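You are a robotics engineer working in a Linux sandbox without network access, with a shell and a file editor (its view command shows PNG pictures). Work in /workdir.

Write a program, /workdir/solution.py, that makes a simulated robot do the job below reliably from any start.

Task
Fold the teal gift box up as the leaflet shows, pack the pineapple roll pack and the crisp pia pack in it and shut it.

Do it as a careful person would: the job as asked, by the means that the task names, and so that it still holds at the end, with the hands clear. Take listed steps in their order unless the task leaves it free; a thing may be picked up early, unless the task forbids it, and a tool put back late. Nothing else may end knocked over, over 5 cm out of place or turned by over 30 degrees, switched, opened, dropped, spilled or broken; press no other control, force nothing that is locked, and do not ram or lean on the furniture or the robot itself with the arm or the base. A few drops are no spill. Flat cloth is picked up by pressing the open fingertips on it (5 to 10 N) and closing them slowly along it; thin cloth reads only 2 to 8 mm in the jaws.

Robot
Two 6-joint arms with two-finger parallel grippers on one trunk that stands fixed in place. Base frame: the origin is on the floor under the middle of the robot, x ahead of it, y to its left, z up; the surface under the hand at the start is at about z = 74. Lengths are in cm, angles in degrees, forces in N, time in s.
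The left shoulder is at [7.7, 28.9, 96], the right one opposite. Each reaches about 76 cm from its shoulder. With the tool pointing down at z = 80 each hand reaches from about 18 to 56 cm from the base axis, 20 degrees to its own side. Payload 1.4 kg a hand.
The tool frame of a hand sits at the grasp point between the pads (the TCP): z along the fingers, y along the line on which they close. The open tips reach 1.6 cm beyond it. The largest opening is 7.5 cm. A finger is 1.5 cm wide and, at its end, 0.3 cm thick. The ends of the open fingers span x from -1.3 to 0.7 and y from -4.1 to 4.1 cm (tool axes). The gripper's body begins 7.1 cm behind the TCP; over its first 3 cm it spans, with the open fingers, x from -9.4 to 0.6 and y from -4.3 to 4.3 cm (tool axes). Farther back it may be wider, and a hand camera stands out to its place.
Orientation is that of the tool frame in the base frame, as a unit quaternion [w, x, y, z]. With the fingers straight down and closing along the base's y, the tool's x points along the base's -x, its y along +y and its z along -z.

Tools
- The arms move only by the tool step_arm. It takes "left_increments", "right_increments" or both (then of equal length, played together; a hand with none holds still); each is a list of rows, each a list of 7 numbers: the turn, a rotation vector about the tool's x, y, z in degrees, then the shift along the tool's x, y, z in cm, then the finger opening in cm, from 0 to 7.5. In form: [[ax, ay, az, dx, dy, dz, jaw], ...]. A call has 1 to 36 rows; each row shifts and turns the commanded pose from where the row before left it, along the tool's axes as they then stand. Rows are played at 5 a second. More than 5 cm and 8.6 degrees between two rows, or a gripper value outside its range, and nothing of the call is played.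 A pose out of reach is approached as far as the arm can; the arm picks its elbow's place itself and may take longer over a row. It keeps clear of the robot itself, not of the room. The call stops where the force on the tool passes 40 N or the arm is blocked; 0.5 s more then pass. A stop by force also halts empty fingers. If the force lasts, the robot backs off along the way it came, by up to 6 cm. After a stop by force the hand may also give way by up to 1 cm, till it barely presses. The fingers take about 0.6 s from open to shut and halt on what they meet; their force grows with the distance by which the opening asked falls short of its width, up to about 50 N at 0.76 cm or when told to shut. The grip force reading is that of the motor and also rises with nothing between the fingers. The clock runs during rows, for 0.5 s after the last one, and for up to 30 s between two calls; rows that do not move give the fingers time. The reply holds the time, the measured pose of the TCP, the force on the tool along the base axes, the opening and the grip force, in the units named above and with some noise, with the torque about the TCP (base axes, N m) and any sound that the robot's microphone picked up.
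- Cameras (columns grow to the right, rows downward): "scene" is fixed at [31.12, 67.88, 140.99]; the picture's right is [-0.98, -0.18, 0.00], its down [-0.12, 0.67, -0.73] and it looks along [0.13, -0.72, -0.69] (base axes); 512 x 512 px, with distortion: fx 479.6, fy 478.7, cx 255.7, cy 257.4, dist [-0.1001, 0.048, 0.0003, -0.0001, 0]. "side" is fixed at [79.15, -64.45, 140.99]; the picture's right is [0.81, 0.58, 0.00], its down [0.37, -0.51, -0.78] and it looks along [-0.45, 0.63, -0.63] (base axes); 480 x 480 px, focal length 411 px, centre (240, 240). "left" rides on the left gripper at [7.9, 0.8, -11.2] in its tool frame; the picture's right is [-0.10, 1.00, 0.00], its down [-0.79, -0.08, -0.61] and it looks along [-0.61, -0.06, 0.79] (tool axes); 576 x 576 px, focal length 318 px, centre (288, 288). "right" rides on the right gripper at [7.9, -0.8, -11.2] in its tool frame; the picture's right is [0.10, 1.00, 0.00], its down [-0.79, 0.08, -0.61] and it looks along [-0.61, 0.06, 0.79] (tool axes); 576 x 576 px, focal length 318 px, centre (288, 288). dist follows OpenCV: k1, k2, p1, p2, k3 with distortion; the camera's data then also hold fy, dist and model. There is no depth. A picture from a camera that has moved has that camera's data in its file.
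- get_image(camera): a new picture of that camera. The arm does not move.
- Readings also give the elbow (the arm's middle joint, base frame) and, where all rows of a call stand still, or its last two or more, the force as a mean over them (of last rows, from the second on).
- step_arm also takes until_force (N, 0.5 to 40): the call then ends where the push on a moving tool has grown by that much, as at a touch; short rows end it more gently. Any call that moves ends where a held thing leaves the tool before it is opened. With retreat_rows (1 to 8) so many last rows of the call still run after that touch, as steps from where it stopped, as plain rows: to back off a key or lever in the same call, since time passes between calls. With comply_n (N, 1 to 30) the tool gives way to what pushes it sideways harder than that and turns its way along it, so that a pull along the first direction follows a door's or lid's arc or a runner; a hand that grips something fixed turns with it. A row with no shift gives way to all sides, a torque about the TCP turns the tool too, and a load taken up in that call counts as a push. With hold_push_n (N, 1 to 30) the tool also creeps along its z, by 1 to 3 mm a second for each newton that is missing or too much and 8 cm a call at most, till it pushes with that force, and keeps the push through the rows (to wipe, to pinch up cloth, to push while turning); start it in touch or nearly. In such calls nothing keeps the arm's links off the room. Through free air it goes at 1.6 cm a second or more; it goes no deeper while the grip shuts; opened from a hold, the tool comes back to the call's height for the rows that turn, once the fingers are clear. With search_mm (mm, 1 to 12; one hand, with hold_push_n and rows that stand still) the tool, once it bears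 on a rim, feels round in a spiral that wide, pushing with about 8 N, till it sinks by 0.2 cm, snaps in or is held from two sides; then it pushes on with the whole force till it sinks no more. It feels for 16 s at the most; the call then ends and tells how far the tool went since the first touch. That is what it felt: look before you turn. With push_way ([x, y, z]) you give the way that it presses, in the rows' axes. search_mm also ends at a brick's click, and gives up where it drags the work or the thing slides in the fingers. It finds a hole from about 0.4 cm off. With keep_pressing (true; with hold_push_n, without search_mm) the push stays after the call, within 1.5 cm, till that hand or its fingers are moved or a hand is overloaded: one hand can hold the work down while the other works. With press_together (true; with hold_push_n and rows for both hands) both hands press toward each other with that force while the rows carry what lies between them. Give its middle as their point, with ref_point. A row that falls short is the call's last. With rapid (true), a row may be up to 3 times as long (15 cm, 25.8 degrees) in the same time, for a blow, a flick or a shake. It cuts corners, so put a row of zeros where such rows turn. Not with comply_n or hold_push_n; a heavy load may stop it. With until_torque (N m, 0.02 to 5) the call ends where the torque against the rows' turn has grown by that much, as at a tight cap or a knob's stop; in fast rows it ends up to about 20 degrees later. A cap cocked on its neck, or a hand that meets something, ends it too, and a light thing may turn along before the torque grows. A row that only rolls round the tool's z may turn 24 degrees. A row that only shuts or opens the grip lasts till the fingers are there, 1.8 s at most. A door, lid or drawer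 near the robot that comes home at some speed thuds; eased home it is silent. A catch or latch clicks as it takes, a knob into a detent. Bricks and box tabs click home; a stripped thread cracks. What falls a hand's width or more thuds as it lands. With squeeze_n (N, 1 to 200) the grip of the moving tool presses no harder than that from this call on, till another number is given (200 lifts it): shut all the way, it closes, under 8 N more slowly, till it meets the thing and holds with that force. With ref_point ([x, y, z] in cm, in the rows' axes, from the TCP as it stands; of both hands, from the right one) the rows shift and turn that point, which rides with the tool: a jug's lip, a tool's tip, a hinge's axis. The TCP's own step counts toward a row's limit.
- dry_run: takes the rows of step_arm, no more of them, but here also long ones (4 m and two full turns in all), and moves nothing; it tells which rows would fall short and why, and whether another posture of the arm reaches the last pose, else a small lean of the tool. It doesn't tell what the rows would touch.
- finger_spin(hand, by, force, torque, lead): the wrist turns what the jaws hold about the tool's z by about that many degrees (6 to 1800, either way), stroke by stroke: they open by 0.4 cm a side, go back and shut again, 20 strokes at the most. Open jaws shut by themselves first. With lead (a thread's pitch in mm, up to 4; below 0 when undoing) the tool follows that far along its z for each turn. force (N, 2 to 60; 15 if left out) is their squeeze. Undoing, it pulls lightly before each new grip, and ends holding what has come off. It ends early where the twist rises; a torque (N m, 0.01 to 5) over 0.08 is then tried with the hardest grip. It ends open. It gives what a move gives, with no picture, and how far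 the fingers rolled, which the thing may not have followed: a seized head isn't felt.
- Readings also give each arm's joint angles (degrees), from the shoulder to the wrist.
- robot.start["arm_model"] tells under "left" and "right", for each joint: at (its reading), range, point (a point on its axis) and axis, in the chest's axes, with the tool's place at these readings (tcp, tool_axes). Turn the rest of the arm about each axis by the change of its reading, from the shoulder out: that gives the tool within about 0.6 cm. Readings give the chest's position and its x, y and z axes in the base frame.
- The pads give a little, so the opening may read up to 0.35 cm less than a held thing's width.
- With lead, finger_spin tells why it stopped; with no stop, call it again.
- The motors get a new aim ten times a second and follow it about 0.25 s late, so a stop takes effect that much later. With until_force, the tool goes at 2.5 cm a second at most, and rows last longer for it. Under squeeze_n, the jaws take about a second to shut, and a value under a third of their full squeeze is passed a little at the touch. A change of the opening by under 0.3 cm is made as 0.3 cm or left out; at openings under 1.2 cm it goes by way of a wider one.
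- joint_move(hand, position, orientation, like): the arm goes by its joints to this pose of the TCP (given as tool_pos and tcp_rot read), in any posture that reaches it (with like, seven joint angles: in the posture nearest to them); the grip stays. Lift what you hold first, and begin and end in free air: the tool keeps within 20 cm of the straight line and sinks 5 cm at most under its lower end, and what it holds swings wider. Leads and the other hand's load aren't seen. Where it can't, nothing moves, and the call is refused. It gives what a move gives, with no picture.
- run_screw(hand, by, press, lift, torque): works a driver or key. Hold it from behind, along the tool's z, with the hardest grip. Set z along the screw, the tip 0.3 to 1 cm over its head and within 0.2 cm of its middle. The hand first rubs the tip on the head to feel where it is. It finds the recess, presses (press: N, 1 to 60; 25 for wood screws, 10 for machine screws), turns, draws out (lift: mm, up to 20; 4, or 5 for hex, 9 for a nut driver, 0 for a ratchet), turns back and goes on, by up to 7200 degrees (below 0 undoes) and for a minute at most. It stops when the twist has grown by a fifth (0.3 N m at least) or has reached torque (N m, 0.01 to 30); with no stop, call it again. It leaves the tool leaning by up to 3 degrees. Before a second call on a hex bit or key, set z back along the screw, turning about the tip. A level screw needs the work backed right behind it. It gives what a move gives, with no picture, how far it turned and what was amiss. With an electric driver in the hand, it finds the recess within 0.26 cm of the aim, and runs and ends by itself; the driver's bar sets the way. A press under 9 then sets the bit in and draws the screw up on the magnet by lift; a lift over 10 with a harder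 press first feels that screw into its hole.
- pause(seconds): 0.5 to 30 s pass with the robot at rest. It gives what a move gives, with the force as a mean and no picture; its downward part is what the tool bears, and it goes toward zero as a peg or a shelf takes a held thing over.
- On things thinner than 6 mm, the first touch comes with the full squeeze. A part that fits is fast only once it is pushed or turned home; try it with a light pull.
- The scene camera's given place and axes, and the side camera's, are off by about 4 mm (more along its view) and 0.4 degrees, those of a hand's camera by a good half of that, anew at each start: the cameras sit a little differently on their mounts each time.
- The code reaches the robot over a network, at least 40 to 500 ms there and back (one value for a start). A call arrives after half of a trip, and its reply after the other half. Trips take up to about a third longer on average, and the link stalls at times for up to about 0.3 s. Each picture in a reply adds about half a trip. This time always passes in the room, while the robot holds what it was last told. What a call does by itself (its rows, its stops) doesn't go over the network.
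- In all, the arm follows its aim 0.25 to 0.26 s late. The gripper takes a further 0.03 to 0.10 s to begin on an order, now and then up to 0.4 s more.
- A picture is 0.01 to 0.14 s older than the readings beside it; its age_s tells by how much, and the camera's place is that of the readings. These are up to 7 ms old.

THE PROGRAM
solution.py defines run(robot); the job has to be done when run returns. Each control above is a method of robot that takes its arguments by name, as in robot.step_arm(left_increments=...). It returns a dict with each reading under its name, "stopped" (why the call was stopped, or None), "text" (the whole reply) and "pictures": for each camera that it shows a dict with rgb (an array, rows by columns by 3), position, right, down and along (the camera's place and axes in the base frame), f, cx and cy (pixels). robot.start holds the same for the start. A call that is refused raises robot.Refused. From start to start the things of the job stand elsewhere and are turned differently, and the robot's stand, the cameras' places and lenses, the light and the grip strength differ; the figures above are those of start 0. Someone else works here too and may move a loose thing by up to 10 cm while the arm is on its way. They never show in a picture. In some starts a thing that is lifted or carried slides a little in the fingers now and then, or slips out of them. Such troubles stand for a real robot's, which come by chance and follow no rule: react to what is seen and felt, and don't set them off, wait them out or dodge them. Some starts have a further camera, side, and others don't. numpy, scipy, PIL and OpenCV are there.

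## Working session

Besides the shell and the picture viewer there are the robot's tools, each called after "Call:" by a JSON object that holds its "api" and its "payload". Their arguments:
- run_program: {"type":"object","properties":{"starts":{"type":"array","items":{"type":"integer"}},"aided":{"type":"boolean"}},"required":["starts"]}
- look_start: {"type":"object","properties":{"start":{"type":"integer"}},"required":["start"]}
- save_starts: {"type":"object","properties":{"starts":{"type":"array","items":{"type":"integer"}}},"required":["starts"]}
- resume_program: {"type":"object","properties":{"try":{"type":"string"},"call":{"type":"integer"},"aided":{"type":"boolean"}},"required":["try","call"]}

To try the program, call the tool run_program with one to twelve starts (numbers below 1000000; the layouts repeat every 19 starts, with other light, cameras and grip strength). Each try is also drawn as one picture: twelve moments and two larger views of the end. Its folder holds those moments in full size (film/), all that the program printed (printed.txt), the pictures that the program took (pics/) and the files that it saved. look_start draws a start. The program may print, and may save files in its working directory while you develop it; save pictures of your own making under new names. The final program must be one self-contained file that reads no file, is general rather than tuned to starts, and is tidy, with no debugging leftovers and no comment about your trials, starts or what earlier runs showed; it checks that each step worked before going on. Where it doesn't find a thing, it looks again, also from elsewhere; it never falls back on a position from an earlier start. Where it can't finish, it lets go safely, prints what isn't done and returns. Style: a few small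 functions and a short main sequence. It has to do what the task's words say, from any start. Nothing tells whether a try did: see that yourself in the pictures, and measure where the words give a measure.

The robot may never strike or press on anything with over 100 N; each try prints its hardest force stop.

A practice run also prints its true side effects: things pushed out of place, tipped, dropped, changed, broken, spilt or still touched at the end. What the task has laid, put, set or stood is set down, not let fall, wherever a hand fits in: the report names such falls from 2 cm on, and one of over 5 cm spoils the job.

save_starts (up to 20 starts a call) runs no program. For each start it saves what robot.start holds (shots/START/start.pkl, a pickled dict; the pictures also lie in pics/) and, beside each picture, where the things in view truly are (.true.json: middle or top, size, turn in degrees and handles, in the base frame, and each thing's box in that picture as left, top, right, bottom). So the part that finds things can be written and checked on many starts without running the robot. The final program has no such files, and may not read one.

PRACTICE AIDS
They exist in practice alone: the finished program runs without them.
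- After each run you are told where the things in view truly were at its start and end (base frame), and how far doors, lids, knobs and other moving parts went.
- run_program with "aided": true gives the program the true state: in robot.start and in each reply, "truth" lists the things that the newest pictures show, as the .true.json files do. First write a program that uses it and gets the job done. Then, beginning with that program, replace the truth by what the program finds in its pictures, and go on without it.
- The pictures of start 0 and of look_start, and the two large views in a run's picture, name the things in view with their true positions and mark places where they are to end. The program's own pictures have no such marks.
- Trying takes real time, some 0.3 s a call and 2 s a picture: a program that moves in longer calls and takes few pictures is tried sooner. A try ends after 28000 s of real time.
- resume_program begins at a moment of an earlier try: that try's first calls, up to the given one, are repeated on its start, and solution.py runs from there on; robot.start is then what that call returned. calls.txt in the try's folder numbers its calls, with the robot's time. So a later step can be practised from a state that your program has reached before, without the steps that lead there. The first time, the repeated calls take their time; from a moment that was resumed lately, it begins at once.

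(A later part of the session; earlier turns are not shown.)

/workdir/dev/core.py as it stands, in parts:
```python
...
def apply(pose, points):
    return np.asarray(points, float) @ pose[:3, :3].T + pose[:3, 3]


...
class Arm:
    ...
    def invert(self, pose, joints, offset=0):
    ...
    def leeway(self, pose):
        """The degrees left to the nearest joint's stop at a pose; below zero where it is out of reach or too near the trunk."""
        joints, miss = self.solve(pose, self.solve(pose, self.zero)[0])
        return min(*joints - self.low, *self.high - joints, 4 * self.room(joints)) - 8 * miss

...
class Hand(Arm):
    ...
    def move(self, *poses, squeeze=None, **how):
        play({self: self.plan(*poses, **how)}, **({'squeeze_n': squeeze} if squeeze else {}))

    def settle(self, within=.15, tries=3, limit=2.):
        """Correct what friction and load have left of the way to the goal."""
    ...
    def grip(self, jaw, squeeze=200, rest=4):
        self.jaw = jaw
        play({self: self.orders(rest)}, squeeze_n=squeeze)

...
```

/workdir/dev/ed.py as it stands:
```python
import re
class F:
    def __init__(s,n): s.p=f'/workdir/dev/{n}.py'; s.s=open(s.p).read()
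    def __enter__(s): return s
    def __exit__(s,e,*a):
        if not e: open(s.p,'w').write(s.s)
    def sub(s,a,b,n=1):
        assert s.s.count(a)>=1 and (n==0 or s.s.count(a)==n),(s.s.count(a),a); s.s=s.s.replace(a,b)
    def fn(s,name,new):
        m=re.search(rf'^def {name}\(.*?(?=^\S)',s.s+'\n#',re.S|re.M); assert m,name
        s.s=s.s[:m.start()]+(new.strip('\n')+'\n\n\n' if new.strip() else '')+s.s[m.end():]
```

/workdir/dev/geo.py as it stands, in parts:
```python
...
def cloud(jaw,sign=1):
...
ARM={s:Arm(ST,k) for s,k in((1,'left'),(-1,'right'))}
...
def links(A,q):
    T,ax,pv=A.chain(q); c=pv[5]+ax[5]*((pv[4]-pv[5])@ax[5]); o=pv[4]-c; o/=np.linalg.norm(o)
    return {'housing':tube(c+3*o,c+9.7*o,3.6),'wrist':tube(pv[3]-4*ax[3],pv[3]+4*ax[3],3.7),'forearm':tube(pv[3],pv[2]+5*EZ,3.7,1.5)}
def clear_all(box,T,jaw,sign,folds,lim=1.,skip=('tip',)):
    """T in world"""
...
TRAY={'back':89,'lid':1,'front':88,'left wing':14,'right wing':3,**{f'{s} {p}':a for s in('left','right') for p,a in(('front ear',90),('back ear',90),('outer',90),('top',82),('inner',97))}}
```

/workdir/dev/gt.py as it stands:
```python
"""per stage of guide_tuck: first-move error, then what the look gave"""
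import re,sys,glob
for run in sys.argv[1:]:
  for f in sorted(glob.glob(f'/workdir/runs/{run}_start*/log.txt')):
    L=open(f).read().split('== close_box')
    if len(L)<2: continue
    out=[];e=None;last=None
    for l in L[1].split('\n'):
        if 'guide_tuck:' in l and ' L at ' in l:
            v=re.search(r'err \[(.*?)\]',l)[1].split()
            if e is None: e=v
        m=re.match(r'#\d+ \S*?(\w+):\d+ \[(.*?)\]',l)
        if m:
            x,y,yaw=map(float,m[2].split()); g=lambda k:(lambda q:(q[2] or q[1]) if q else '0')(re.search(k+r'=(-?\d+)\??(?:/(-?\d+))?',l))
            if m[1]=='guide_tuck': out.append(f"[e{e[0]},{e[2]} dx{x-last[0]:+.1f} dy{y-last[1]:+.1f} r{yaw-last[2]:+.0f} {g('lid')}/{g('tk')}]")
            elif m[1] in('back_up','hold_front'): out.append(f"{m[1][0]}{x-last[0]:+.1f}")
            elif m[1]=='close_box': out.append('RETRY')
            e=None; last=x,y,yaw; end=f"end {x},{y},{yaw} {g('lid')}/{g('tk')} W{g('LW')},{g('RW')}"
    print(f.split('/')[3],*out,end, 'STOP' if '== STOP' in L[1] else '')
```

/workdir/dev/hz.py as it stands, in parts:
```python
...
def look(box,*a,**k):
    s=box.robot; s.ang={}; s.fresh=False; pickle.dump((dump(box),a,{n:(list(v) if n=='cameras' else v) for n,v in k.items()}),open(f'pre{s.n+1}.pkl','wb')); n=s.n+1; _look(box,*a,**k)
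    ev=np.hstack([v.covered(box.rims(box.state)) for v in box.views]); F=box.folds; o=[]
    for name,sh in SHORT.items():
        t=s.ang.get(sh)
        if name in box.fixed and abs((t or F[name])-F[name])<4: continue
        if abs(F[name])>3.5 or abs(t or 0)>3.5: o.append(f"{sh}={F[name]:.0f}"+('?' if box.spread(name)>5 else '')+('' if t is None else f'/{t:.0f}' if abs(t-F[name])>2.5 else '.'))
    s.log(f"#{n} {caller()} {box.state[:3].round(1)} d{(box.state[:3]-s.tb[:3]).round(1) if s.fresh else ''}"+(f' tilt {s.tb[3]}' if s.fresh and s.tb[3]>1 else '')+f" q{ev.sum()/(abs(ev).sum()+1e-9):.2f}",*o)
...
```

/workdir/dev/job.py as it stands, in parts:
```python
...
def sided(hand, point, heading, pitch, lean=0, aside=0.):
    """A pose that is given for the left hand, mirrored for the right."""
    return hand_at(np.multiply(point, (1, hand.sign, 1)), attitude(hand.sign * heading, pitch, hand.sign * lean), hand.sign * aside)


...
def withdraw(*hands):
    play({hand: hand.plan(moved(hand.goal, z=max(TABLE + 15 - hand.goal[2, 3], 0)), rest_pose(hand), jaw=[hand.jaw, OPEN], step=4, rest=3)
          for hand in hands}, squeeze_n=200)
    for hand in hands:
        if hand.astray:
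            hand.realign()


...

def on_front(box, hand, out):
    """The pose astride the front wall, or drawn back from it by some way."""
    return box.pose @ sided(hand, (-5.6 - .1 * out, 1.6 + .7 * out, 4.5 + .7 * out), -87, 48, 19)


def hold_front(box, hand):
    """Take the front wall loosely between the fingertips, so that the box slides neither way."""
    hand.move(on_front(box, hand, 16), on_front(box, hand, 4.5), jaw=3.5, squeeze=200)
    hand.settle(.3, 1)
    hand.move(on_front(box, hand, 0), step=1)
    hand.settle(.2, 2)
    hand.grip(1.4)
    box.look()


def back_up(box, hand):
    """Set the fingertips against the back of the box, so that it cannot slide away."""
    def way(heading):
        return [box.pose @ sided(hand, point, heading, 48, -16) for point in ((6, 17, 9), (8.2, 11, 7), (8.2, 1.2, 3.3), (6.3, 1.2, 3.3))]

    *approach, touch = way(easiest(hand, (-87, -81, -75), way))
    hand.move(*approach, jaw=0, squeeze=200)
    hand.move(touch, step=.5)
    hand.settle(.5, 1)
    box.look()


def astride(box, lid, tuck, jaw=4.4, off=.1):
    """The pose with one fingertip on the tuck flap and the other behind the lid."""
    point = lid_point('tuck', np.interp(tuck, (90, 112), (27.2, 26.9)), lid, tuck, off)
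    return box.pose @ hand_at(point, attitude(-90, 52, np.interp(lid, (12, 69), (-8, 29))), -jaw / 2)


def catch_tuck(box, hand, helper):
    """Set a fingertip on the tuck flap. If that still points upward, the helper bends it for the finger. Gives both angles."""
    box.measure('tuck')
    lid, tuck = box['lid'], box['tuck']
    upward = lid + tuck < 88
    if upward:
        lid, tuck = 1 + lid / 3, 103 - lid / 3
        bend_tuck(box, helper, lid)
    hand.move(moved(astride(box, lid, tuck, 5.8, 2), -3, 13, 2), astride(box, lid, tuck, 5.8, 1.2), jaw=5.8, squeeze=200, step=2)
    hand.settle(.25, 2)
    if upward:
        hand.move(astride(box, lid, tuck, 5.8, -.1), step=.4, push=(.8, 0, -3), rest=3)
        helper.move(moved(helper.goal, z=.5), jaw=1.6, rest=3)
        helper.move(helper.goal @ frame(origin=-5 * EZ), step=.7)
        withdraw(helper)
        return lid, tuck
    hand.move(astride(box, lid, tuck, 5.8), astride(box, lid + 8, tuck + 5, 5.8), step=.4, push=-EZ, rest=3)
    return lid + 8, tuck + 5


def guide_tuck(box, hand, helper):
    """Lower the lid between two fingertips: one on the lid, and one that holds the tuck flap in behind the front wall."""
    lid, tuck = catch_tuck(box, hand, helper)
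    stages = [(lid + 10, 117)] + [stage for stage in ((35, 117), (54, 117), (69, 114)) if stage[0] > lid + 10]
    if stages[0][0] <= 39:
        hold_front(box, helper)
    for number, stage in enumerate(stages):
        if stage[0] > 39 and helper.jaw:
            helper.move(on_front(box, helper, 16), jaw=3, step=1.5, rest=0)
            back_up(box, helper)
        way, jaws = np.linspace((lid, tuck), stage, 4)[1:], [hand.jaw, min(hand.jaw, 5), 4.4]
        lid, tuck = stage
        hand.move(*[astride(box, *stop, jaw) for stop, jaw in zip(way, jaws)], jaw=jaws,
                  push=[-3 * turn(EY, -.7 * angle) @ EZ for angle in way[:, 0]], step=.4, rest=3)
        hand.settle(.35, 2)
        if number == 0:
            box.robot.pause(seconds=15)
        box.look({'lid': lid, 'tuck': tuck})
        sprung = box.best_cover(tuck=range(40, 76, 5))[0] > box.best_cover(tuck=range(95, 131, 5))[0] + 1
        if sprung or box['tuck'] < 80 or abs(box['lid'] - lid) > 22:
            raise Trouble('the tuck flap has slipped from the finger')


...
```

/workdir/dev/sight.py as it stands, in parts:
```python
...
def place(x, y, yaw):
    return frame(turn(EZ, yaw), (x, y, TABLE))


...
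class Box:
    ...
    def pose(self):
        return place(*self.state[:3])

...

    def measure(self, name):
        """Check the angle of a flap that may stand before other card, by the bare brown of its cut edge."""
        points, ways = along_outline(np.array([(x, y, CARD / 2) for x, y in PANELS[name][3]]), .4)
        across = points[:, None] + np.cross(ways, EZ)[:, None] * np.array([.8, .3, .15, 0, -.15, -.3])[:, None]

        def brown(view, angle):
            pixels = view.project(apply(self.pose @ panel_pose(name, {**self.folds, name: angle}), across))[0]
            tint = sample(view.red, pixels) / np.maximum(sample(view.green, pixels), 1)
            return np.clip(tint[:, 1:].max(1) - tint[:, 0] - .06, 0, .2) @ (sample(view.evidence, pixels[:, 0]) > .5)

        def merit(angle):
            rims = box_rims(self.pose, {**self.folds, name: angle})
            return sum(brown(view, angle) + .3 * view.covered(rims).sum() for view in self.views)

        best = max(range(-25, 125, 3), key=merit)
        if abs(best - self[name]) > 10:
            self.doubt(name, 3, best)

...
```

Call:
{"api": "resume_program", "payload": {"try": "144_start113", "call": 600, "aided": true}}

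```text
start 113: the program ran to its end; ended at 1127 s after 144 calls; force stops 0; side effects: none; picture: runs/146_start113/film.png
truly, at the start (base frame, cm): teal gift box middle [28.0, 8.9, 74.1], turned -68.0 degrees; pineapple roll pack middle [30.9, 32.3, 74.9], turned 137.0 degrees; teal gift box inside top [28.4, 9.1, 74.3], turned -68.0 degrees; crisp pia pack middle [21.3, -30.7, 74.9], turned 106.0 degrees; teal gift box left back ear middle [32.1, 22.1, 74.1], turned to 0.0 degrees (shut 90.0, open 0.0); teal gift box back wall middle [36.3, 12.4, 74.1], turned to -0.0 degrees (shut 90.0, open 0.0); teal gift box left lid wing middle [40.9, 24.5, 74.1], turned to 0.0 degrees (shut 90.0, open 0.0); teal gift box left outer wall middle [23.6, 19.5, 74.1], turned to -0.0 degrees (shut 90.0, open 0.0); teal gift box lid middle [44.4, 15.7, 74.1], turned to -0.0 degrees (shut 90.0, open 0.0); teal gift box right front ear middle [23.9, -4.2, 74.1], turned to -0.0 degrees (shut 90.0, open 0.0); teal gift box left wall top middle [22.4, 22.6, 74.1], turned to 0.0 degrees (shut 90.0, open 0.0); teal gift box right wall top middle [33.6, -4.7, 74.1], turned to 0.0 degrees (shut 90.0, open 0.0); teal gift box right outer wall middle [32.4, -1.6, 74.1], turned to -0.0 degrees (shut 90.0, open 0.0); teal gift box right inner wall middle [34.9, -7.8, 74.1], turned to 0.0 degrees (shut 90.0, open 0.0); teal gift box left inner wall middle [21.1, 25.7, 74.1], turned to 0.0 degrees (shut 90.0, open 0.0); teal gift box front wall middle [19.8, 5.5, 74.1], turned to 0.0 degrees (shut 90.0, open 0.0)
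truly, at the end (base frame, cm): teal gift box right wall top middle [39.1, -8.6, 80.3], turned to 82.3 degrees (shut 90.0, open 0.0); teal gift box left wall top middle [37.6, 7.4, 80.3], turned to 82.1 degrees (shut 90.0, open 0.0); teal gift box left outer wall middle [37.6, 7.7, 77.2], turned to 89.6 degrees (shut 90.0, open 0.0); teal gift box right outer wall middle [39.1, -8.9, 77.2], turned to 89.6 degrees (shut 90.0, open 0.0); teal gift box right inner wall middle [39.1, -8.2, 77.3], turned to 96.9 degrees (shut 90.0, open 0.0); teal gift box left inner wall middle [37.7, 7.0, 77.3], turned to 97.1 degrees (shut 90.0, open 0.0); teal gift box lid middle [38.4, -0.6, 80.0], turned to 91.1 degrees (shut 90.0, open 0.0); teal gift box front wall middle [32.4, -1.1, 77.2], turned to 89.2 degrees (shut 90.0, open 0.0); teal gift box tuck flap middle [32.7, -1.1, 77.1], turned to 88.5 degrees (shut 90.0, open 0.0); teal gift box back wall middle [44.2, 0.0, 77.2], turned to 91.2 degrees (shut 90.0, open 0.0)
truly, parts that move: teal gift box left back ear turns from 90 (shut) to 0 (open) degrees: 0 at the start, 0 to 0 on the way, 0 at the end; teal gift box back wall turns from 90 (shut) to 0 (open) degrees: -0 at the start, -0 to 91.3 on the way, 91.2 at the end; teal gift box left lid wing turns from 90 (shut) to 0 (open) degrees: 0 at the start, 0 to 93.2 on the way, 93 at the end; teal gift box left outer wall turns from 90 (shut) to 0 (open) degrees: -0 at the start, -0 to 89.6 on the way, 89.6 at the end; teal gift box lid turns from 90 (shut) to 0 (open) degrees: -0 at the start, -1.2 to 91.1 on the way, 91.1 at the end; teal gift box right front ear turns from 90 (shut) to 0 (open) degrees: -0 at the start, -0 to 89.5 on the way, 89.5 at the end; teal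 gift box left wall top turns from 90 (shut) to 0 (open) degrees: 0 at the start, 0 to 82.1 on the way, 82.1 at the end; teal gift box right wall top turns from 90 (shut) to 0 (open) degrees: 0 at the start, 0 to 82.3 on the way, 82.3 at the end
Trouble while trying to shut the lid: the tuck flap has slipped from the finger
```

Call:
{"api": "resume_program", "payload": {"try": "144_start119", "call": 651, "aided": true}}

```text
start 119: the program ran to its end; ended at 1361 s after 178 calls; force stops 1, the hardest at 40 N; side effects: none; picture: runs/147_start119/film.png
truly, at the start (base frame, cm): teal gift box middle [31.3, 11.2, 74.1], turned -72.0 degrees; pineapple roll pack middle [36.8, 38.0, 74.9], turned 74.0 degrees; teal gift box inside top [31.7, 11.4, 74.3], turned -72.0 degrees; crisp pia pack middle [31.4, -27.5, 74.9], turned -92.0 degrees; teal gift box right inner wall middle [37.0, -6.0, 74.1], turned to 0.0 degrees (shut 90.0, open 0.0); teal gift box left back ear middle [36.4, 24.1, 74.1], turned to 0.0 degrees (shut 90.0, open 0.0); teal gift box right wall top middle [36.0, -2.8, 74.1], turned to 0.0 degrees (shut 90.0, open 0.0); teal gift box right outer wall middle [34.9, 0.4, 74.1], turned to -0.0 degrees (shut 90.0, open 0.0); teal gift box right front ear middle [26.3, -1.6, 74.1], turned to -0.0 degrees (shut 90.0, open 0.0); teal gift box left lid wing middle [45.3, 25.8, 74.1], turned to 0.0 degrees (shut 90.0, open 0.0); teal gift box left wall top middle [26.7, 25.3, 74.1], turned to 0.0 degrees (shut 90.0, open 0.0); teal gift box left inner wall middle [25.7, 28.4, 74.1], turned to 0.0 degrees (shut 90.0, open 0.0); teal gift box left outer wall middle [27.8, 22.1, 74.1], turned to -0.0 degrees (shut 90.0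, open 0.0); teal gift box back wall middle [39.9, 14.1, 74.1], turned to -0.0 degrees (shut 90.0, open 0.0); teal gift box right back ear middle [43.1, 3.9, 74.1], turned to 0.0 degrees (shut 90.0, open 0.0); teal gift box lid middle [48.2, 16.8, 74.1], turned to -0.0 degrees (shut 90.0, open 0.0)
truly, at the end (base frame, cm): teal gift box middle [46.2, -1.7, 74.1], turned -95.0 degrees; teal gift box right wall top middle [45.5, -9.6, 80.3], turned to 83.1 degrees (shut 90.0, open 0.0); teal gift box right outer wall middle [45.5, -10.0, 77.2], turned to 89.6 degrees (shut 90.0, open 0.0); teal gift box left wall top middle [46.9, 6.3, 80.3], turned to 79.2 degrees (shut 90.0, open 0.0); teal gift box right inner wall middle [45.5, -9.3, 77.3], turned to 96.1 degrees (shut 90.0, open 0.0); teal gift box left outer wall middle [47.0, 6.7, 77.2], turned to 89.6 degrees (shut 90.0, open 0.0); teal gift box left inner wall middle [46.9, 5.9, 77.4], turned to 100.0 degrees (shut 90.0, open 0.0); teal gift box lid middle [46.2, -1.7, 80.0], turned to 91.1 degrees (shut 90.0, open 0.0); teal gift box front wall middle [40.3, -1.1, 77.2], turned to 89.2 degrees (shut 90.0, open 0.0); teal gift box back wall middle [52.0, -2.2, 77.2], turned to 91.2 degrees (shut 90.0, open 0.0)
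truly, parts that move: teal gift box right inner wall turns from 90 (shut) to 0 (open) degrees: 0 at the start, 0 to 108.6 on the way, 96.1 at the end; teal gift box left back ear turns from 90 (shut) to 0 (open) degrees: 0 at the start, -24.8 to 155.3 on the way, 89.5 at the end; teal gift box right wall top turns from 90 (shut) to 0 (open) degrees: 0 at the start, 0 to 98.6 on the way, 83.1 at the end; teal gift box right outer wall turns from 90 (shut) to 0 (open) degrees: -0 at the start, -0.1 to 90.4 on the way, 89.6 at the end; teal gift box right front ear turns from 90 (shut) to 0 (open) degrees: -0 at the start, -26.4 to 151.7 on the way, 89.5 at the end; teal gift box left lid wing turns from 90 (shut) to 0 (open) degrees: 0 at the start, 0 to 172 on the way, 99.4 at the end; teal gift box left wall top turns from 90 (shut) to 0 (open) degrees: 0 at the start, -0.4 to 80.9 on the way, 79.2 at the end; teal gift box left inner wall turns from 90 (shut) to 0 (open) degrees: 0 at the start, 0 to 112.6 on the way, 100 at the end
Trouble while trying to shut the lid: the tuck flap has slipped from the finger
Trouble while trying to shut the lid: the tuck flap has slipped from the finger
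```

```bash
cd /workdir; dev/py dev/gt.py 146 147; dev/ll 146 113 624 680; dev/ll 147 119 678 720
```

```text
146_start113 h+0.7 [e-0.3,-0.7 dx+0.0 dy-0.1 r-0 6/119] [e1.6,0.4 dx-0.8 dy-0.1 r+0 21/127] b-0.9 [e2.3,1.2 dx-1.8 dy-0.3 r+1 32/133] RETRY h+0.0 [e0.5,-0.4 dx+0.0 dy-0.1 r+0 24/126] [e0.5,-0.2 dx-0.1 dy+0.1 r+0 27/125] b-0.5 [e1.3,0.6 dx-0.4 dy-0.1 r-0 42/128] [e1.2,0.7 dx-0.3 dy+0.2 r+1 62/127] end 38.3,-0.4,5.7 91/88 W93,94 
147_start119 h+2.6 [e1.2,-1.1 dx-1.0 dy+0.0 r+2 19/49] RETRY h+0.7 [e0.8,-1.3 dx-1.5 dy-0.4 r+1 10/37] RETRY h+0.9 [e-0.9,0.6 dx+0.3 dy+0.0 r-0 22/117] [e-0.1,0.1 dx+0.0 dy-0.1 r-0 31/116] b+0.3 [e-0.,0.8 dx-0.2 dy+0.1 r-1 46/114] [e0.1,1. dx+0.1 dy+0.0 r-1 68/115] end 45.7,-1.6,-5.5 91/88 W99,98 
624 catch_tuck:659 L at [5.2 2.1 16.8] err [-0.1 0.1 0.3] w 5.83/1.1 F [-1 0 5] gap 3.1
625 catch_tuck:660 R at [3.2 -4.9 16.9] err [0 -0.1 -0.5] w 1.65/0.2 F [2 1 -4] gap 1.1
626 catch_tuck:661 R at [2 -9.7 17] err [-0.1 0 -0.1] w 1.65/0.0 F [1 0 -3] gap 0.8
627 withdraw:59 R at [-9.5 -25.5 23] err [-0.1 0 0] w 7.51/0.1 F [-3 1 -3] gap 0.4
628 hold_front:622 R at [-6.3 -4.8 7.7] err [-0.2 0 0] w 3.51/0.0 F [-2 -2 0] gap 1.0
629 hold_front:624 R at [-5.5 -1.6 4.7] err [0.1 0 0.2] w 3.51/0.0 F [-2 -2 2] gap 0.7
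630 hold_front:625 R at [-5.4 -1.5 4.8] err [0.2 0.1 0.3] w 3.51/0.0 F [1 -1 3] gap 1.2
631 hold_front:625 R at [-5.7 -1.6 4.4] err [-0.1 0 -0.1] w 3.51/0.1 F [0 -1 2] gap 1.6
632 hold_front:626 R at [-5.5 -1.6 4.5] err [0.1 0 0] w 1.40/0.2 F [1 0 2] gap 1.8
#633 hold_front:627 [43.5 0.5 3.7] d[-0.1 0.3 -0.3] q0.79 lid=4 LW=94 RW=94 tk=3/102
637 guide_tuck:680 L at [2.9 2 14.6] err [-0.3 0 -0.7] w 4.35/0.3 F [3 -1 3] gap 0.6
638 guide_tuck:682 L at [3.1 2 14.9] err [0 0 -0.4] w 4.35/0.1 F [4 -1 2] gap 0.5
639 guide_tuck:682 L at [3.3 2.2 15.1] err [0.1 0.2 -0.2] w 4.35/0.8 F [4 -1 1] gap 0.8
#641 guide_tuck:685 [43.5 0.4 3.6] d[-0.1 0.2 -0.4] q0.91 lid=6 LW=93 RW=95 tk=119.
645 guide_tuck:680 L at [1.3 2 13.4] err [1.6 0.1 0.4] w 4.37/1.1 F [5 0 3] gap 1.9
646 guide_tuck:682 L at [0.3 1.8 13.2] err [0.6 -0.2 0.2] w 4.37/1.7 F [3 -2 2] gap 2.8
647 guide_tuck:682 L at [0.1 2 13.2] err [0.4 0 0.2] w 4.40/2.4 F [2 -1 0] gap 1.8
#648 guide_tuck:685 [42.7 0.3 3.7] d[-0.2 0.2 -0.3] q0.91 lid=21 LW=93 RW=95 tk=122/127
652 guide_tuck:676 R at [-6.6 -12.8 16.1] err [0.6 0 0.4] w 3.00/0.0 F [-1 0 -3] gap 0.7
653 back_up:636 R at [8.1 -0.7 3.8] err [-0.1 0.4 0.5] w 0.00/38.2 F [-7 -3 1] gap 1.0
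654 back_up:637 R at [6.4 -1.2 3.1] err [0.1 0 -0.2] w 0.00/38.6 F [8 0 -1] gap 0.8
#655 back_up:639 [41.8 0.3 2.2] d[-0.1 0.2 0.2] q0.90 lid=21/19 LW=93 RW=94 tk=122/129
659 guide_tuck:680 L at [0.2 2.1 11.6] err [2.3 0.2 1.2] w 4.40/1.5 F [4 -1 2] gap 2.3
660 guide_tuck:682 L at [-0.5 2 11.3] err [1.5 0 0.9] w 4.40/2.9 F [5 -1 2] gap 4.1
661 guide_tuck:682 L at [-1.7 1.8 10.8] err [0.4 -0.1 0.4] w 4.43/3.4 F [4 -1 2] gap 4.6
#662 guide_tuck:685 [40 0 3] d[-0.1 0.1 0] q0.85 lid=32 LW=93 RW=94 tk=120?/133
666 back_off:78 L at [0.2 2.2 10.7] err [0 0.2 -0.1] w 5.91/0.5 F [-1 0 0] gap 0.3
667 back_off:78 L at [-0.3 5.4 15.1] err [0.4 0.2 0] w 7.42/0.1 F [2 -2 -1] gap 0.9
668 withdraw:59 L at [-4.3 25.5 23.1] err [0.4 0.2 0.1] w 7.42/0.1 F [-1 -1 -2] gap 0.3
669 back_off:78 R at [9 -1 2.9] err [0 -0.1 -0.1] w 1.51/0.1 F [4 -1 0] gap 0.4
670 back_off:78 R at [9.5 -4.4 7.5] err [0.2 -0.4 0] w 3.00/0.0 F [2 0 -1] gap 1.6
671 withdraw:59 R at [-7.2 -24.8 23.2] err [0.1 -0.1 0.2] w 7.45/0.1 F [4 0 1] gap 0.8
#672 close_box:715 [39.3 0 3.3] d[-0.1 0.2 0.3] q0.79 lid=16/14 LW=99?/93 RW=94? tk=111/79
#676 shut_lid:696 [39.3 0 3.3] d[-0.1 0.2 0.3] q0.81 lid=16/14 LW=99/93 RW=94 tk=111/79
#680 shut_lid:697 [39.3 0 3.2] d[-0.1 0.2 0.2] q0.80 lid=17/14 LW=99/93 RW=94 tk=79.
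678 hold_front:622 R at [-6.5 -4.6 7.4] err [-0.4 0.2 -0.3] w 3.50/0.1 F [-2 -2 1] gap 1.1
679 hold_front:623 R at [-5.8 -4.8 7.7] err [0.2 -0.1 0] w 3.50/0.1 F [-1 0 -1] gap 2.0
680 hold_front:624 R at [-5.6 -1.5 4.5] err [0 0.1 0] w 3.50/0.0 F [-2 -3 2] gap 0.8
681 hold_front:626 R at [-5.6 -1.5 4.5] err [0 0.1 0] w 1.40/0.0 F [-2 -2 1] gap 0.7
#682 hold_front:627 [45.9 -1.3 -1.9] d[-0.8 0 0.1] q0.85 lid=17 LW=99 RW=101 tk=3/81
686 guide_tuck:680 L at [4 2.8 14.1] err [1.2 0.7 -1.1] w 4.55/0.1 F [8 -1 1] gap 1.2
687 guide_tuck:682 L at [2.9 2.5 14.5] err [0 0.5 -0.7] w 4.55/0.1 F [7 -1 1] gap 2.0
688 guide_tuck:682 L at [2.6 2.4 14.9] err [-0.2 0.4 -0.3] w 4.55/0.1 F [-4 2 0] gap 1.7
#690 guide_tuck:685 [44.9 -1.3 0.6] d[-0.6 -0.1 -0.4] tilt 7.0 q0.84 lid=28/19 LW=100 RW=101 tk=117?/49
694 back_off:78 L at [3.9 2.4 15] err [0.2 0.1 0.2] w 6.05/0.1 F [-2 0 -1] gap 0.2
695 back_off:78 L at [4.5 5.8 19.6] err [0.3 0.4 0.2] w 7.46/0.1 F [-2 0 -1] gap 0.3
696 withdraw:59 L at [-10.6 26.6 23.3] err [0 0.2 0.3] w 7.46/0.1 F [2 0 2] gap 0.7
697 back_off:78 R at [-7.6 1 4.3] err [0 0 0] w 2.90/0.1 F [0 -1 0] gap 0.2
698 back_off:78 R at [-8.7 -1.8 9] err [0.2 0 0.1] w 4.41/0.0 F [2 2 -1] gap 0.7
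699 withdraw:59 R at [-11.5 -23.8 22.9] err [-0.4 -0.2 -0.1] w 7.49/0.1 F [-3 2 -2] gap 0.6
#700 close_box:715 [45.7 -0.4 7.6] d[-0.5 0 -0.4] q0.84 lid=8 LW=100 RW=98 tk=123/50
#704 shut_lid:696 [45.7 -0.4 7.7] d[-0.5 0 -0.3] q0.85 lid=8 LW=100 RW=98 tk=123/50
#708 shut_lid:697 [45.7 -0.4 7.5] d[-0.5 0 -0.5] q0.83 lid=9 LW=100 RW=98 tk=52.
712 catch_tuck:656 L at [3.3 2 16.4] err [-0.3 0 0.4] w 5.74/0.2 F [-6 1 -1] gap 1.1
713 catch_tuck:657 L at [3.5 1.9 16.1] err [-0.1 -0.1 0.2] w 5.77/0.1 F [-6 1 -2] gap 1.2
714 catch_tuck:664 L at [3.3 2.4 13.5] err [-0.1 0.4 -0.9] w 5.77/0.3 F [6 -1 0] gap 0.9
715 hold_front:622 R at [-6.4 -4.6 7.5] err [-0.4 0.1 -0.2] w 3.50/0.1 F [1 -1 3] gap 0.7
716 hold_front:623 R at [-5.7 -5 7.8] err [0.3 -0.2 0.2] w 3.50/0.0 F [-3 0 1] gap 0.9
717 hold_front:624 R at [-5.8 -1.4 4.6] err [-0.2 0.2 0.1] w 3.50/0.0 F [-3 -2 1] gap 0.9
718 hold_front:625 R at [-5 -1.5 4.7] err [0.6 0.1 0.2] w 3.50/0.0 F [-4 -1 1] gap 0.4
719 hold_front:625 R at [-5.6 -1.4 4.5] err [-0.1 0.2 0] w 3.50/0.0 F [2 1 0] gap 0.8
720 hold_front:626 R at [-5.7 -1.4 4.5] err [-0.1 0.2 0] w 1.40/0.4 F [2 0 -1] gap 0.8
```

```bash
cd /workdir; cat > /tmp/g.py <<'E'
import sys; sys.path.insert(0,'/workdir/dev')
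from geo import *
import job
from job import sided,astride,place
R=ARM[-1]; L=ARM[1]
class B: pass
from scipy.spatial import cKDTree
def arms(Ta,Tb):
    P=[]
    for A,T,s in (L,Ta,1),(R,Tb,-1):
        q=A.invert(T,A.invert(T,A.joints)[0])[0]; P.append(np.vstack([*links(A,q).values(),apply(T,np.vstack(list(cloud(4.4 if s>0 else 1.7,s).values())))]))
    return cKDTree(P[0]).query(P[1])[0].min()
for y,head,pitch,lean in (1.6,-87,48,19),(1.6,-87,48,26),(2,-87,48,30),(2,-92,48,30),(2,-87,42,26),(2,-87,54,26):
    b=B(); b.pose=place(43,0,2)
    T=b.pose@sided(R,(-5.5,y,4.5),head,pitch,lean); o=[]
    for plan,lid,tuck in (39,39,117),(47,42,119),(54,47,121):
        f={**TRAY,'lid':lid,'tuck':tuck,'left wing':94,'right wing':94}
        o.append(f"\n     {plan}: hands {arms(astride(b,plan,117),T):.1f} "+clear_all(b.pose,T,1.7,-1,f,2.))
    print(y,head,pitch,lean,'leeway',[round(R.leeway(place(*p)@sided(R,(-5.5-.1*k,y+.7*k,4.5+.7*k),head,pitch,lean))) for p in ((42.5,0,2),(39,0,0),(46,-2,6),(41,2,-5)) for k in (0,12)],*o)
E
dev/py /tmp/g.py
```

```text
1.6 -87 48 19 leeway [31, 27, 16, 10, 43, 39, 20, 11] 
     39: hands 2.5 finger/front 0.5, finger/tuck 1.7, finger/right wing 1.4, body/tuck 1.1, body/right wing 1.1, J3 36 
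     47: hands 1.6 finger/front 0.5, finger/tuck 1.5, finger/right wing 1.2, body/tuck 1.1, body/right wing 1.1, J3 36 
     54: hands 1.4 finger/front 0.5, finger/tuck 1.3, finger/right wing 1.2, body/lid 2.0, body/tuck 1.0, body/right wing 1.0, J3 36
1.6 -87 48 26 leeway [23, 18, 8, 1, 37, 37, 13, 3] 
     39: hands 3.3 finger/front 0.4, body/tuck 1.9, body/right wing 1.8, J3 32 
     47: hands 2.2 finger/front 0.4, finger/right wing 1.8, body/tuck 1.9, body/right wing 1.8, J3 32 
     54: hands 1.4 finger/front 0.4, finger/tuck 1.7, finger/right wing 1.7, body/tuck 1.8, body/right wing 1.7, J3 32
2 -87 48 30 leeway [18, 13, 4, -4, 33, 33, 9, -2] 
     39: hands 4.2 finger/front 0.3, J3 28 
     47: hands 2.9 finger/front 0.3, J3 28 
     54: hands 2.2 finger/front 0.3, finger/tuck 2.0, finger/right wing 1.8, J3 28
2 -92 48 30 leeway [22, 18, 7, 0, 35, 30, 12, 1] 
     39: hands 4.4 finger/front 0.4, finger/right wing 1.9, body/right wing 1.9, J3 30 
     47: hands 3.1 finger/front 0.4, finger/right wing 1.7, body/right wing 1.9, J3 30 
     54: hands 2.5 finger/front 0.4, finger/tuck 1.7, finger/right wing 1.5, body/tuck 1.9, body/right wing 1.8, J3 30
2 -87 42 26 leeway [23, 18, 8, 1, 38, 37, 14, 4] 
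     39: hands 2.6 finger/front 0.4, J3 34 
     47: hands 1.2 finger/front 0.4, J3 34 
     54: hands 0.8 finger/front 0.4, finger/tuck 1.7, finger/right wing 2.0, body/tuck 1.9, body/right wing 2.0, J3 34
2 -87 54 26 leeway [23, 19, 8, 1, 35, 34, 12, 2] 
     39: hands 4.7 finger/front 0.4, finger/right wing 2.0, finger/right top 1.9, finger/right inner 1.9, J3 29 
     47: hands 3.7 finger/front 0.4, finger/right wing 1.6, finger/right top 1.9, finger/right inner 1.9, J3 29 
     54: hands 3.0 finger/front 0.4, finger/tuck 1.8, finger/right wing 1.2, finger/right top 1.9, finger/right inner 1.9, body/right wing 2.0, J3 29
```

```bash
cd /workdir; cat > /tmp/e.py <<'E'
import sys; sys.path.insert(0,'/workdir/dev')
from ed import *
with F('job') as f:
    f.fn('on_front','''def front_way(box, hand):
    """Poses from beside the box to astride its front wall."""
    return [box.pose @ sided(hand, point, -90, 53, 28) for point in ((-6, 15, 11), (-7.1, 6.8, 7.8), (-5.5, 2, 4.5))]
''')
    f.fn('hold_front','''def hold_front(box, hand):
    """Take the front wall loosely between the fingertips."""
    *approach, hold = front_way(box, hand)
    hand.move(*approach, jaw=3.6, squeeze=200)
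    hand.settle(.3, 1)
    hand.move(hold, step=1)
    hand.settle(.3, 1)
    hand.grip(1.7)
    box.look()
''')
    f.sub('''    """Set the fingertips against the back of the box, so that it cannot slide away."""''','''    """Set the fingertips against the back of the box."""''')
    f.sub('''def astride(box''','''def steady(box, hand):
    """Keep the box from sliding: a steep lid may take it either way, a lower one pushes it away."""
    if box['lid'] < 29 and hand.jaw == OPEN:
        hold_front(box, hand)
    elif box['lid'] >= 29 and hand.jaw:
        if hand.jaw < OPEN:
            hand.move(*front_way(box, hand)[1::-1], jaw=2.4, step=1.5, rest=0)
        back_up(box, hand)


def astride(box''')
    f.sub('''        withdraw(helper)
        return lid, tuck
    hand.move(astride(box, lid, tuck, 5.8), astride(box, lid + 8, tuck + 5, 5.8), step=.4, push=-EZ, rest=3)
    return lid + 8, tuck + 5
''','''        withdraw(helper)
    else:
        hand.move(astride(box, lid, tuck, 5.8), astride(box, lid + 8, tuck + 5, 5.8), step=.4, push=-EZ, rest=3)
        lid, tuck = lid + 8, tuck + 5
    box.look({'lid': lid, 'tuck': tuck}, loose=1.5)
    return box['lid'], lid + tuck - box['lid']
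''')
    f.sub('''    if stages[0][0] <= 39:
        hold_front(box, helper)
    for number, stage in enumerate(stages):
        if stage[0] > 39 and helper.jaw:
            helper.move(on_front(box, helper, 16), jaw=3, step=1.5, rest=0)
            back_up(box, helper)
''','''    for number, stage in enumerate(stages):
        steady(box, helper)
''')
    f.sub("'the tuck flap has slipped from the finger'","'the lid or its tuck flap has not followed the fingers'")
    f.sub("box.measure('tuck')","box.measure('tuck', most=96)")
with F('sight') as f:
    f.sub("def measure(self, name):","def measure(self, name, most=125):")
    f.sub("range(-25, 125, 3)","range(-25, most, 3)")
E
dev/py /tmp/e.py; sed -i "s/('back_up','hold_front')/('back_up','hold_front','catch_tuck')/; s/out.append(f\"{m\[1\]\[0\]}{x-last\[0\]:+.1f}\")/out.append(f\"{m[1][0]}{x-last[0]:+.1f}({g('lid')}\/{g('tk')})\")/" dev/gt.py; sed -n '/^def front_way/,/^def shut_lid/p' dev/job.py; grep -n "back_up" dev/gt.py
```

```text
def front_way(box, hand):
    """Poses from beside the box to astride its front wall."""
    return [box.pose @ sided(hand, point, -90, 53, 28) for point in ((-6, 15, 11), (-7.1, 6.8, 7.8), (-5.5, 2, 4.5))]


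def hold_front(box, hand):
    """Take the front wall loosely between the fingertips."""
    *approach, hold = front_way(box, hand)
    hand.move(*approach, jaw=3.6, squeeze=200)
    hand.settle(.3, 1)
    hand.move(hold, step=1)
    hand.settle(.3, 1)
    hand.grip(1.7)
    box.look()


def back_up(box, hand):
    """Set the fingertips against the back of the box."""
    def way(heading):
        return [box.pose @ sided(hand, point, heading, 48, -16) for point in ((6, 17, 9), (8.2, 11, 7), (8.2, 1.2, 3.3), (6.3, 1.2, 3.3))]

    *approach, touch = way(easiest(hand, (-87, -81, -75), way))
    hand.move(*approach, jaw=0, squeeze=200)
    hand.move(touch, step=.5)
    hand.settle(.5, 1)
    box.look()


def steady(box, hand):
    """Keep the box from sliding: a steep lid may take it either way, a lower one pushes it away."""
    if box['lid'] < 29 and hand.jaw == OPEN:
        hold_front(box, hand)
    elif box['lid'] >= 29 and hand.jaw:
        if hand.jaw < OPEN:
            hand.move(*front_way(box, hand)[1::-1], jaw=2.4, step=1.5, rest=0)
        back_up(box, hand)


def astride(box, lid, tuck, jaw=4.4, off=.1):
    """The pose with one fingertip on the tuck flap and the other behind the lid."""
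    point = lid_point('tuck', np.interp(tuck, (90, 112), (27.2, 26.9)), lid, tuck, off)
    return box.pose @ hand_at(point, attitude(-90, 52, np.interp(lid, (12, 69), (-8, 29))), -jaw / 2)


def catch_tuck(box, hand, helper):
    """Set a fingertip on the tuck flap. If that still points upward, the helper bends it for the finger. Gives both angles."""
    box.measure('tuck', most=96)
    lid, tuck = box['lid'], box['tuck']
    upward = lid + tuck < 88
    if upward:
        lid, tuck = 1 + lid / 3, 103 - lid / 3
        bend_tuck(box, helper, lid)
    hand.move(moved(astride(box, lid, tuck, 5.8, 2), -3, 13, 2), astride(box, lid, tuck, 5.8, 1.2), jaw=5.8, squeeze=200, step=2)
    hand.settle(.25, 2)
    if upward:
        hand.move(astride(box, lid, tuck, 5.8, -.1), step=.4, push=(.8, 0, -3), rest=3)
        helper.move(moved(helper.goal, z=.5), jaw=1.6, rest=3)
        helper.move(helper.goal @ frame(origin=-5 * EZ), step=.7)
        withdraw(helper)
    else:
        hand.move(astride(box, lid, tuck, 5.8), astride(box, lid + 8, tuck + 5, 5.8), step=.4, push=-EZ, rest=3)
        lid, tuck = lid + 8, tuck + 5
    box.look({'lid': lid, 'tuck': tuck}, loose=1.5)
    return box['lid'], lid + tuck - box['lid']


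def guide_tuck(box, hand, helper):
    """Lower the lid between two fingertips: one on the lid, and one that holds the tuck flap in behind the front wall."""
    lid, tuck = catch_tuck(box, hand, helper)
    stages = [(lid + 10, 117)] + [stage for stage in ((35, 117), (54, 117), (69, 114)) if stage[0] > lid + 10]
    for number, stage in enumerate(stages):
        steady(box, helper)
        way, jaws = np.linspace((lid, tuck), stage, 4)[1:], [hand.jaw, min(hand.jaw, 5), 4.4]
        lid, tuck = stage
        hand.move(*[astride(box, *stop, jaw) for stop, jaw in zip(way, jaws)], jaw=jaws,
                  push=[-3 * turn(EY, -.7 * angle) @ EZ for angle in way[:, 0]], step=.4, rest=3)
        hand.settle(.35, 2)
        if number == 0:
            box.robot.pause(seconds=15)
        box.look({'lid': lid, 'tuck': tuck})
        sprung = box.best_cover(tuck=range(40, 76, 5))[0] > box.best_cover(tuck=range(95, 131, 5))[0] + 1
        if sprung or box['tuck'] < 80 or abs(box['lid'] - lid) > 22:
            raise Trouble('the lid or its tuck flap has not followed the fingers')


def shut_lid(box, hand, helper):
16:            elif m[1] in('back_up','hold_front','catch_tuck'): out.append(f"{m[1][0]}{x-last[0]:+.1f}({g('lid')}/{g('tk')})")
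```

Call:
{"api": "resume_program", "payload": {"try": "144_start113", "call": 600, "aided": true}}

```text
start 113: the program ran to its end; ended at 1053 s after 92 calls; force stops 0; side effects: none; picture: runs/148_start113/film.png
truly, at the start (base frame, cm): teal gift box middle [28.0, 8.9, 74.1], turned -68.0 degrees; pineapple roll pack middle [30.9, 32.3, 74.9], turned 137.0 degrees; teal gift box inside top [28.4, 9.1, 74.3], turned -68.0 degrees; crisp pia pack middle [21.3, -30.7, 74.9], turned 106.0 degrees; teal gift box left back ear middle [32.1, 22.1, 74.1], turned to 0.0 degrees (shut 90.0, open 0.0); teal gift box back wall middle [36.3, 12.4, 74.1], turned to -0.0 degrees (shut 90.0, open 0.0); teal gift box left lid wing middle [40.9, 24.5, 74.1], turned to 0.0 degrees (shut 90.0, open 0.0); teal gift box left outer wall middle [23.6, 19.5, 74.1], turned to -0.0 degrees (shut 90.0, open 0.0); teal gift box lid middle [44.4, 15.7, 74.1], turned to -0.0 degrees (shut 90.0, open 0.0); teal gift box right front ear middle [23.9, -4.2, 74.1], turned to -0.0 degrees (shut 90.0, open 0.0); teal gift box left wall top middle [22.4, 22.6, 74.1], turned to 0.0 degrees (shut 90.0, open 0.0); teal gift box right wall top middle [33.6, -4.7, 74.1], turned to 0.0 degrees (shut 90.0, open 0.0); teal gift box right outer wall middle [32.4, -1.6, 74.1], turned to -0.0 degrees (shut 90.0, open 0.0); teal gift box right inner wall middle [34.9, -7.8, 74.1], turned to 0.0 degrees (shut 90.0, open 0.0); teal gift box left inner wall middle [21.1, 25.7, 74.1], turned to 0.0 degrees (shut 90.0, open 0.0); teal gift box front wall middle [19.8, 5.5, 74.1], turned to 0.0 degrees (shut 90.0, open 0.0)
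truly, at the end (base frame, cm): teal gift box left wall top middle [42.6, 8.4, 80.3], turned to 82.1 degrees (shut 90.0, open 0.0); teal gift box right wall top middle [44.0, -7.6, 80.3], turned to 82.3 degrees (shut 90.0, open 0.0); teal gift box left outer wall middle [42.6, 8.7, 77.2], turned to 89.6 degrees (shut 90.0, open 0.0); teal gift box left inner wall middle [42.6, 8.0, 77.3], turned to 97.1 degrees (shut 90.0, open 0.0); teal gift box right outer wall middle [44.0, -7.9, 77.2], turned to 89.6 degrees (shut 90.0, open 0.0); teal gift box right inner wall middle [44.0, -7.2, 77.3], turned to 96.9 degrees (shut 90.0, open 0.0); teal gift box lid middle [43.3, 0.4, 80.0], turned to 91.0 degrees (shut 90.0, open 0.0); teal gift box front wall middle [37.4, -0.1, 77.2], turned to 89.2 degrees (shut 90.0, open 0.0)
truly, parts that move: teal gift box left back ear turns from 90 (shut) to 0 (open) degrees: 0 at the start, 0 to 0 on the way, 0 at the end; teal gift box back wall turns from 90 (shut) to 0 (open) degrees: -0 at the start, -0 to 91.3 on the way, 91.3 at the end; teal gift box left lid wing turns from 90 (shut) to 0 (open) degrees: 0 at the start, 0 to 93.2 on the way, 93.1 at the end; teal gift box left outer wall turns from 90 (shut) to 0 (open) degrees: -0 at the start, -0 to 89.6 on the way, 89.6 at the end; teal gift box lid turns from 90 (shut) to 0 (open) degrees: -0 at the start, -1.2 to 91.1 on the way, 91 at the end; teal gift box right front ear turns from 90 (shut) to 0 (open) degrees: -0 at the start, -0 to 89.5 on the way, 89.5 at the end; teal gift box left wall top turns from 90 (shut) to 0 (open) degrees: 0 at the start, 0 to 82.1 on the way, 82.1 at the end; teal gift box right wall top turns from 90 (shut) to 0 (open) degrees: 0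 at the start, 0 to 82.3 on the way, 82.3 at the end
```

Call:
{"api": "resume_program", "payload": {"try": "144_start119", "call": 651, "aided": true}}

```text
start 119: the program ran to its end; ended at 1207 s after 88 calls; force stops 0; side effects: none; picture: runs/149_start119/film.png
truly, at the start (base frame, cm): teal gift box middle [31.3, 11.2, 74.1], turned -72.0 degrees; pineapple roll pack middle [36.8, 38.0, 74.9], turned 74.0 degrees; teal gift box inside top [31.7, 11.4, 74.3], turned -72.0 degrees; crisp pia pack middle [31.4, -27.5, 74.9], turned -92.0 degrees; teal gift box right inner wall middle [37.0, -6.0, 74.1], turned to 0.0 degrees (shut 90.0, open 0.0); teal gift box left back ear middle [36.4, 24.1, 74.1], turned to 0.0 degrees (shut 90.0, open 0.0); teal gift box right wall top middle [36.0, -2.8, 74.1], turned to 0.0 degrees (shut 90.0, open 0.0); teal gift box right outer wall middle [34.9, 0.4, 74.1], turned to -0.0 degrees (shut 90.0, open 0.0); teal gift box right front ear middle [26.3, -1.6, 74.1], turned to -0.0 degrees (shut 90.0, open 0.0); teal gift box left lid wing middle [45.3, 25.8, 74.1], turned to 0.0 degrees (shut 90.0, open 0.0); teal gift box left wall top middle [26.7, 25.3, 74.1], turned to 0.0 degrees (shut 90.0, open 0.0); teal gift box left inner wall middle [25.7, 28.4, 74.1], turned to 0.0 degrees (shut 90.0, open 0.0); teal gift box left outer wall middle [27.8, 22.1, 74.1], turned to -0.0 degrees (shut 90.0, open 0.0); teal gift box back wall middle [39.9, 14.1, 74.1], turned to -0.0 degrees (shut 90.0, open 0.0); teal gift box right back ear middle [43.1, 3.9, 74.1], turned to 0.0 degrees (shut 90.0, open 0.0); teal gift box lid middle [48.2, 16.8, 74.1], turned to -0.0 degrees (shut 90.0, open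 0.0)
truly, at the end (base frame, cm): teal gift box right wall top middle [46.3, -10.2, 80.3], turned to 83.0 degrees (shut 90.0, open 0.0); teal gift box right outer wall middle [46.2, -10.6, 77.2], turned to 89.6 degrees (shut 90.0, open 0.0); teal gift box right inner wall middle [46.3, -9.9, 77.3], turned to 96.3 degrees (shut 90.0, open 0.0); teal gift box left wall top middle [50.0, 5.4, 80.3], turned to 79.4 degrees (shut 90.0, open 0.0); teal gift box lid middle [48.2, -2.4, 80.0], turned to 91.1 degrees (shut 90.0, open 0.0); teal gift box left outer wall middle [50.1, 5.7, 77.2], turned to 89.6 degrees (shut 90.0, open 0.0); teal gift box left inner wall middle [50.0, 5.0, 77.4], turned to 99.8 degrees (shut 90.0, open 0.0); teal gift box front wall middle [42.4, -1.0, 77.2], turned to 89.2 degrees (shut 90.0, open 0.0); teal gift box back wall middle [53.8, -3.8, 77.2], turned to 91.2 degrees (shut 90.0, open 0.0)
truly, parts that move: teal gift box right inner wall turns from 90 (shut) to 0 (open) degrees: 0 at the start, 0 to 96.3 on the way, 96.3 at the end; teal gift box left back ear turns from 90 (shut) to 0 (open) degrees: 0 at the start, 0 to 0 on the way, 0 at the end; teal gift box right wall top turns from 90 (shut) to 0 (open) degrees: 0 at the start, 0 to 83 on the way, 83 at the end; teal gift box right outer wall turns from 90 (shut) to 0 (open) degrees: -0 at the start, -0 to 89.6 on the way, 89.6 at the end; teal gift box right front ear turns from 90 (shut) to 0 (open) degrees: -0 at the start, -0 to 89.5 on the way, 89.5 at the end; teal gift box left lid wing turns from 90 (shut) to 0 (open) degrees: 0 at the start, 0 to 100 on the way, 99.8 at the end; teal gift box left wall top turns from 90 (shut) to 0 (open) degrees: 0 at the start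, 0 to 79.5 on the way, 79.4 at the end; teal gift box left inner wall turns from 90 (shut) to 0 (open) degrees: 0 at the start, 0 to 99.8 on the way, 99.8 at the end
```

```bash
cd /workdir; dev/py dev/gt.py 148 149
```

```text
148_start113 c+0.9(6/100) h+0.1(6/102) [e0.1,-0.7 dx-0.2 dy+0.1 r+1 9/124] [e1.5,0.3 dx+0.1 dy+0.1 r+0 28/122] [e1.7,2.1 dx-0.1 dy+0.1 r+0 43/124] b-0.3(48/123) [e1.1,2.3 dx+0.0 dy+0.1 r+0 63/124] end 43.2,0.6,4.8 91/89 W94,95 
149_start119 c+2.9(18/83) h+0.1(18/83) [e-0.1,-0.2 dx+0.7 dy-0.6 r+0 24/113] [e0.1,0.3 dx+0.3 dy-0.4 r-0 32/116] b-0.1(32/115) [e0.2,0.7 dx+0.3 dy-0.3 r-2 49/116] [e0.3,0.6 dx+0.3 dy+0.0 r-3 67/116] end 47.6,-2.5,-13.8 91/86 W99,101 
```

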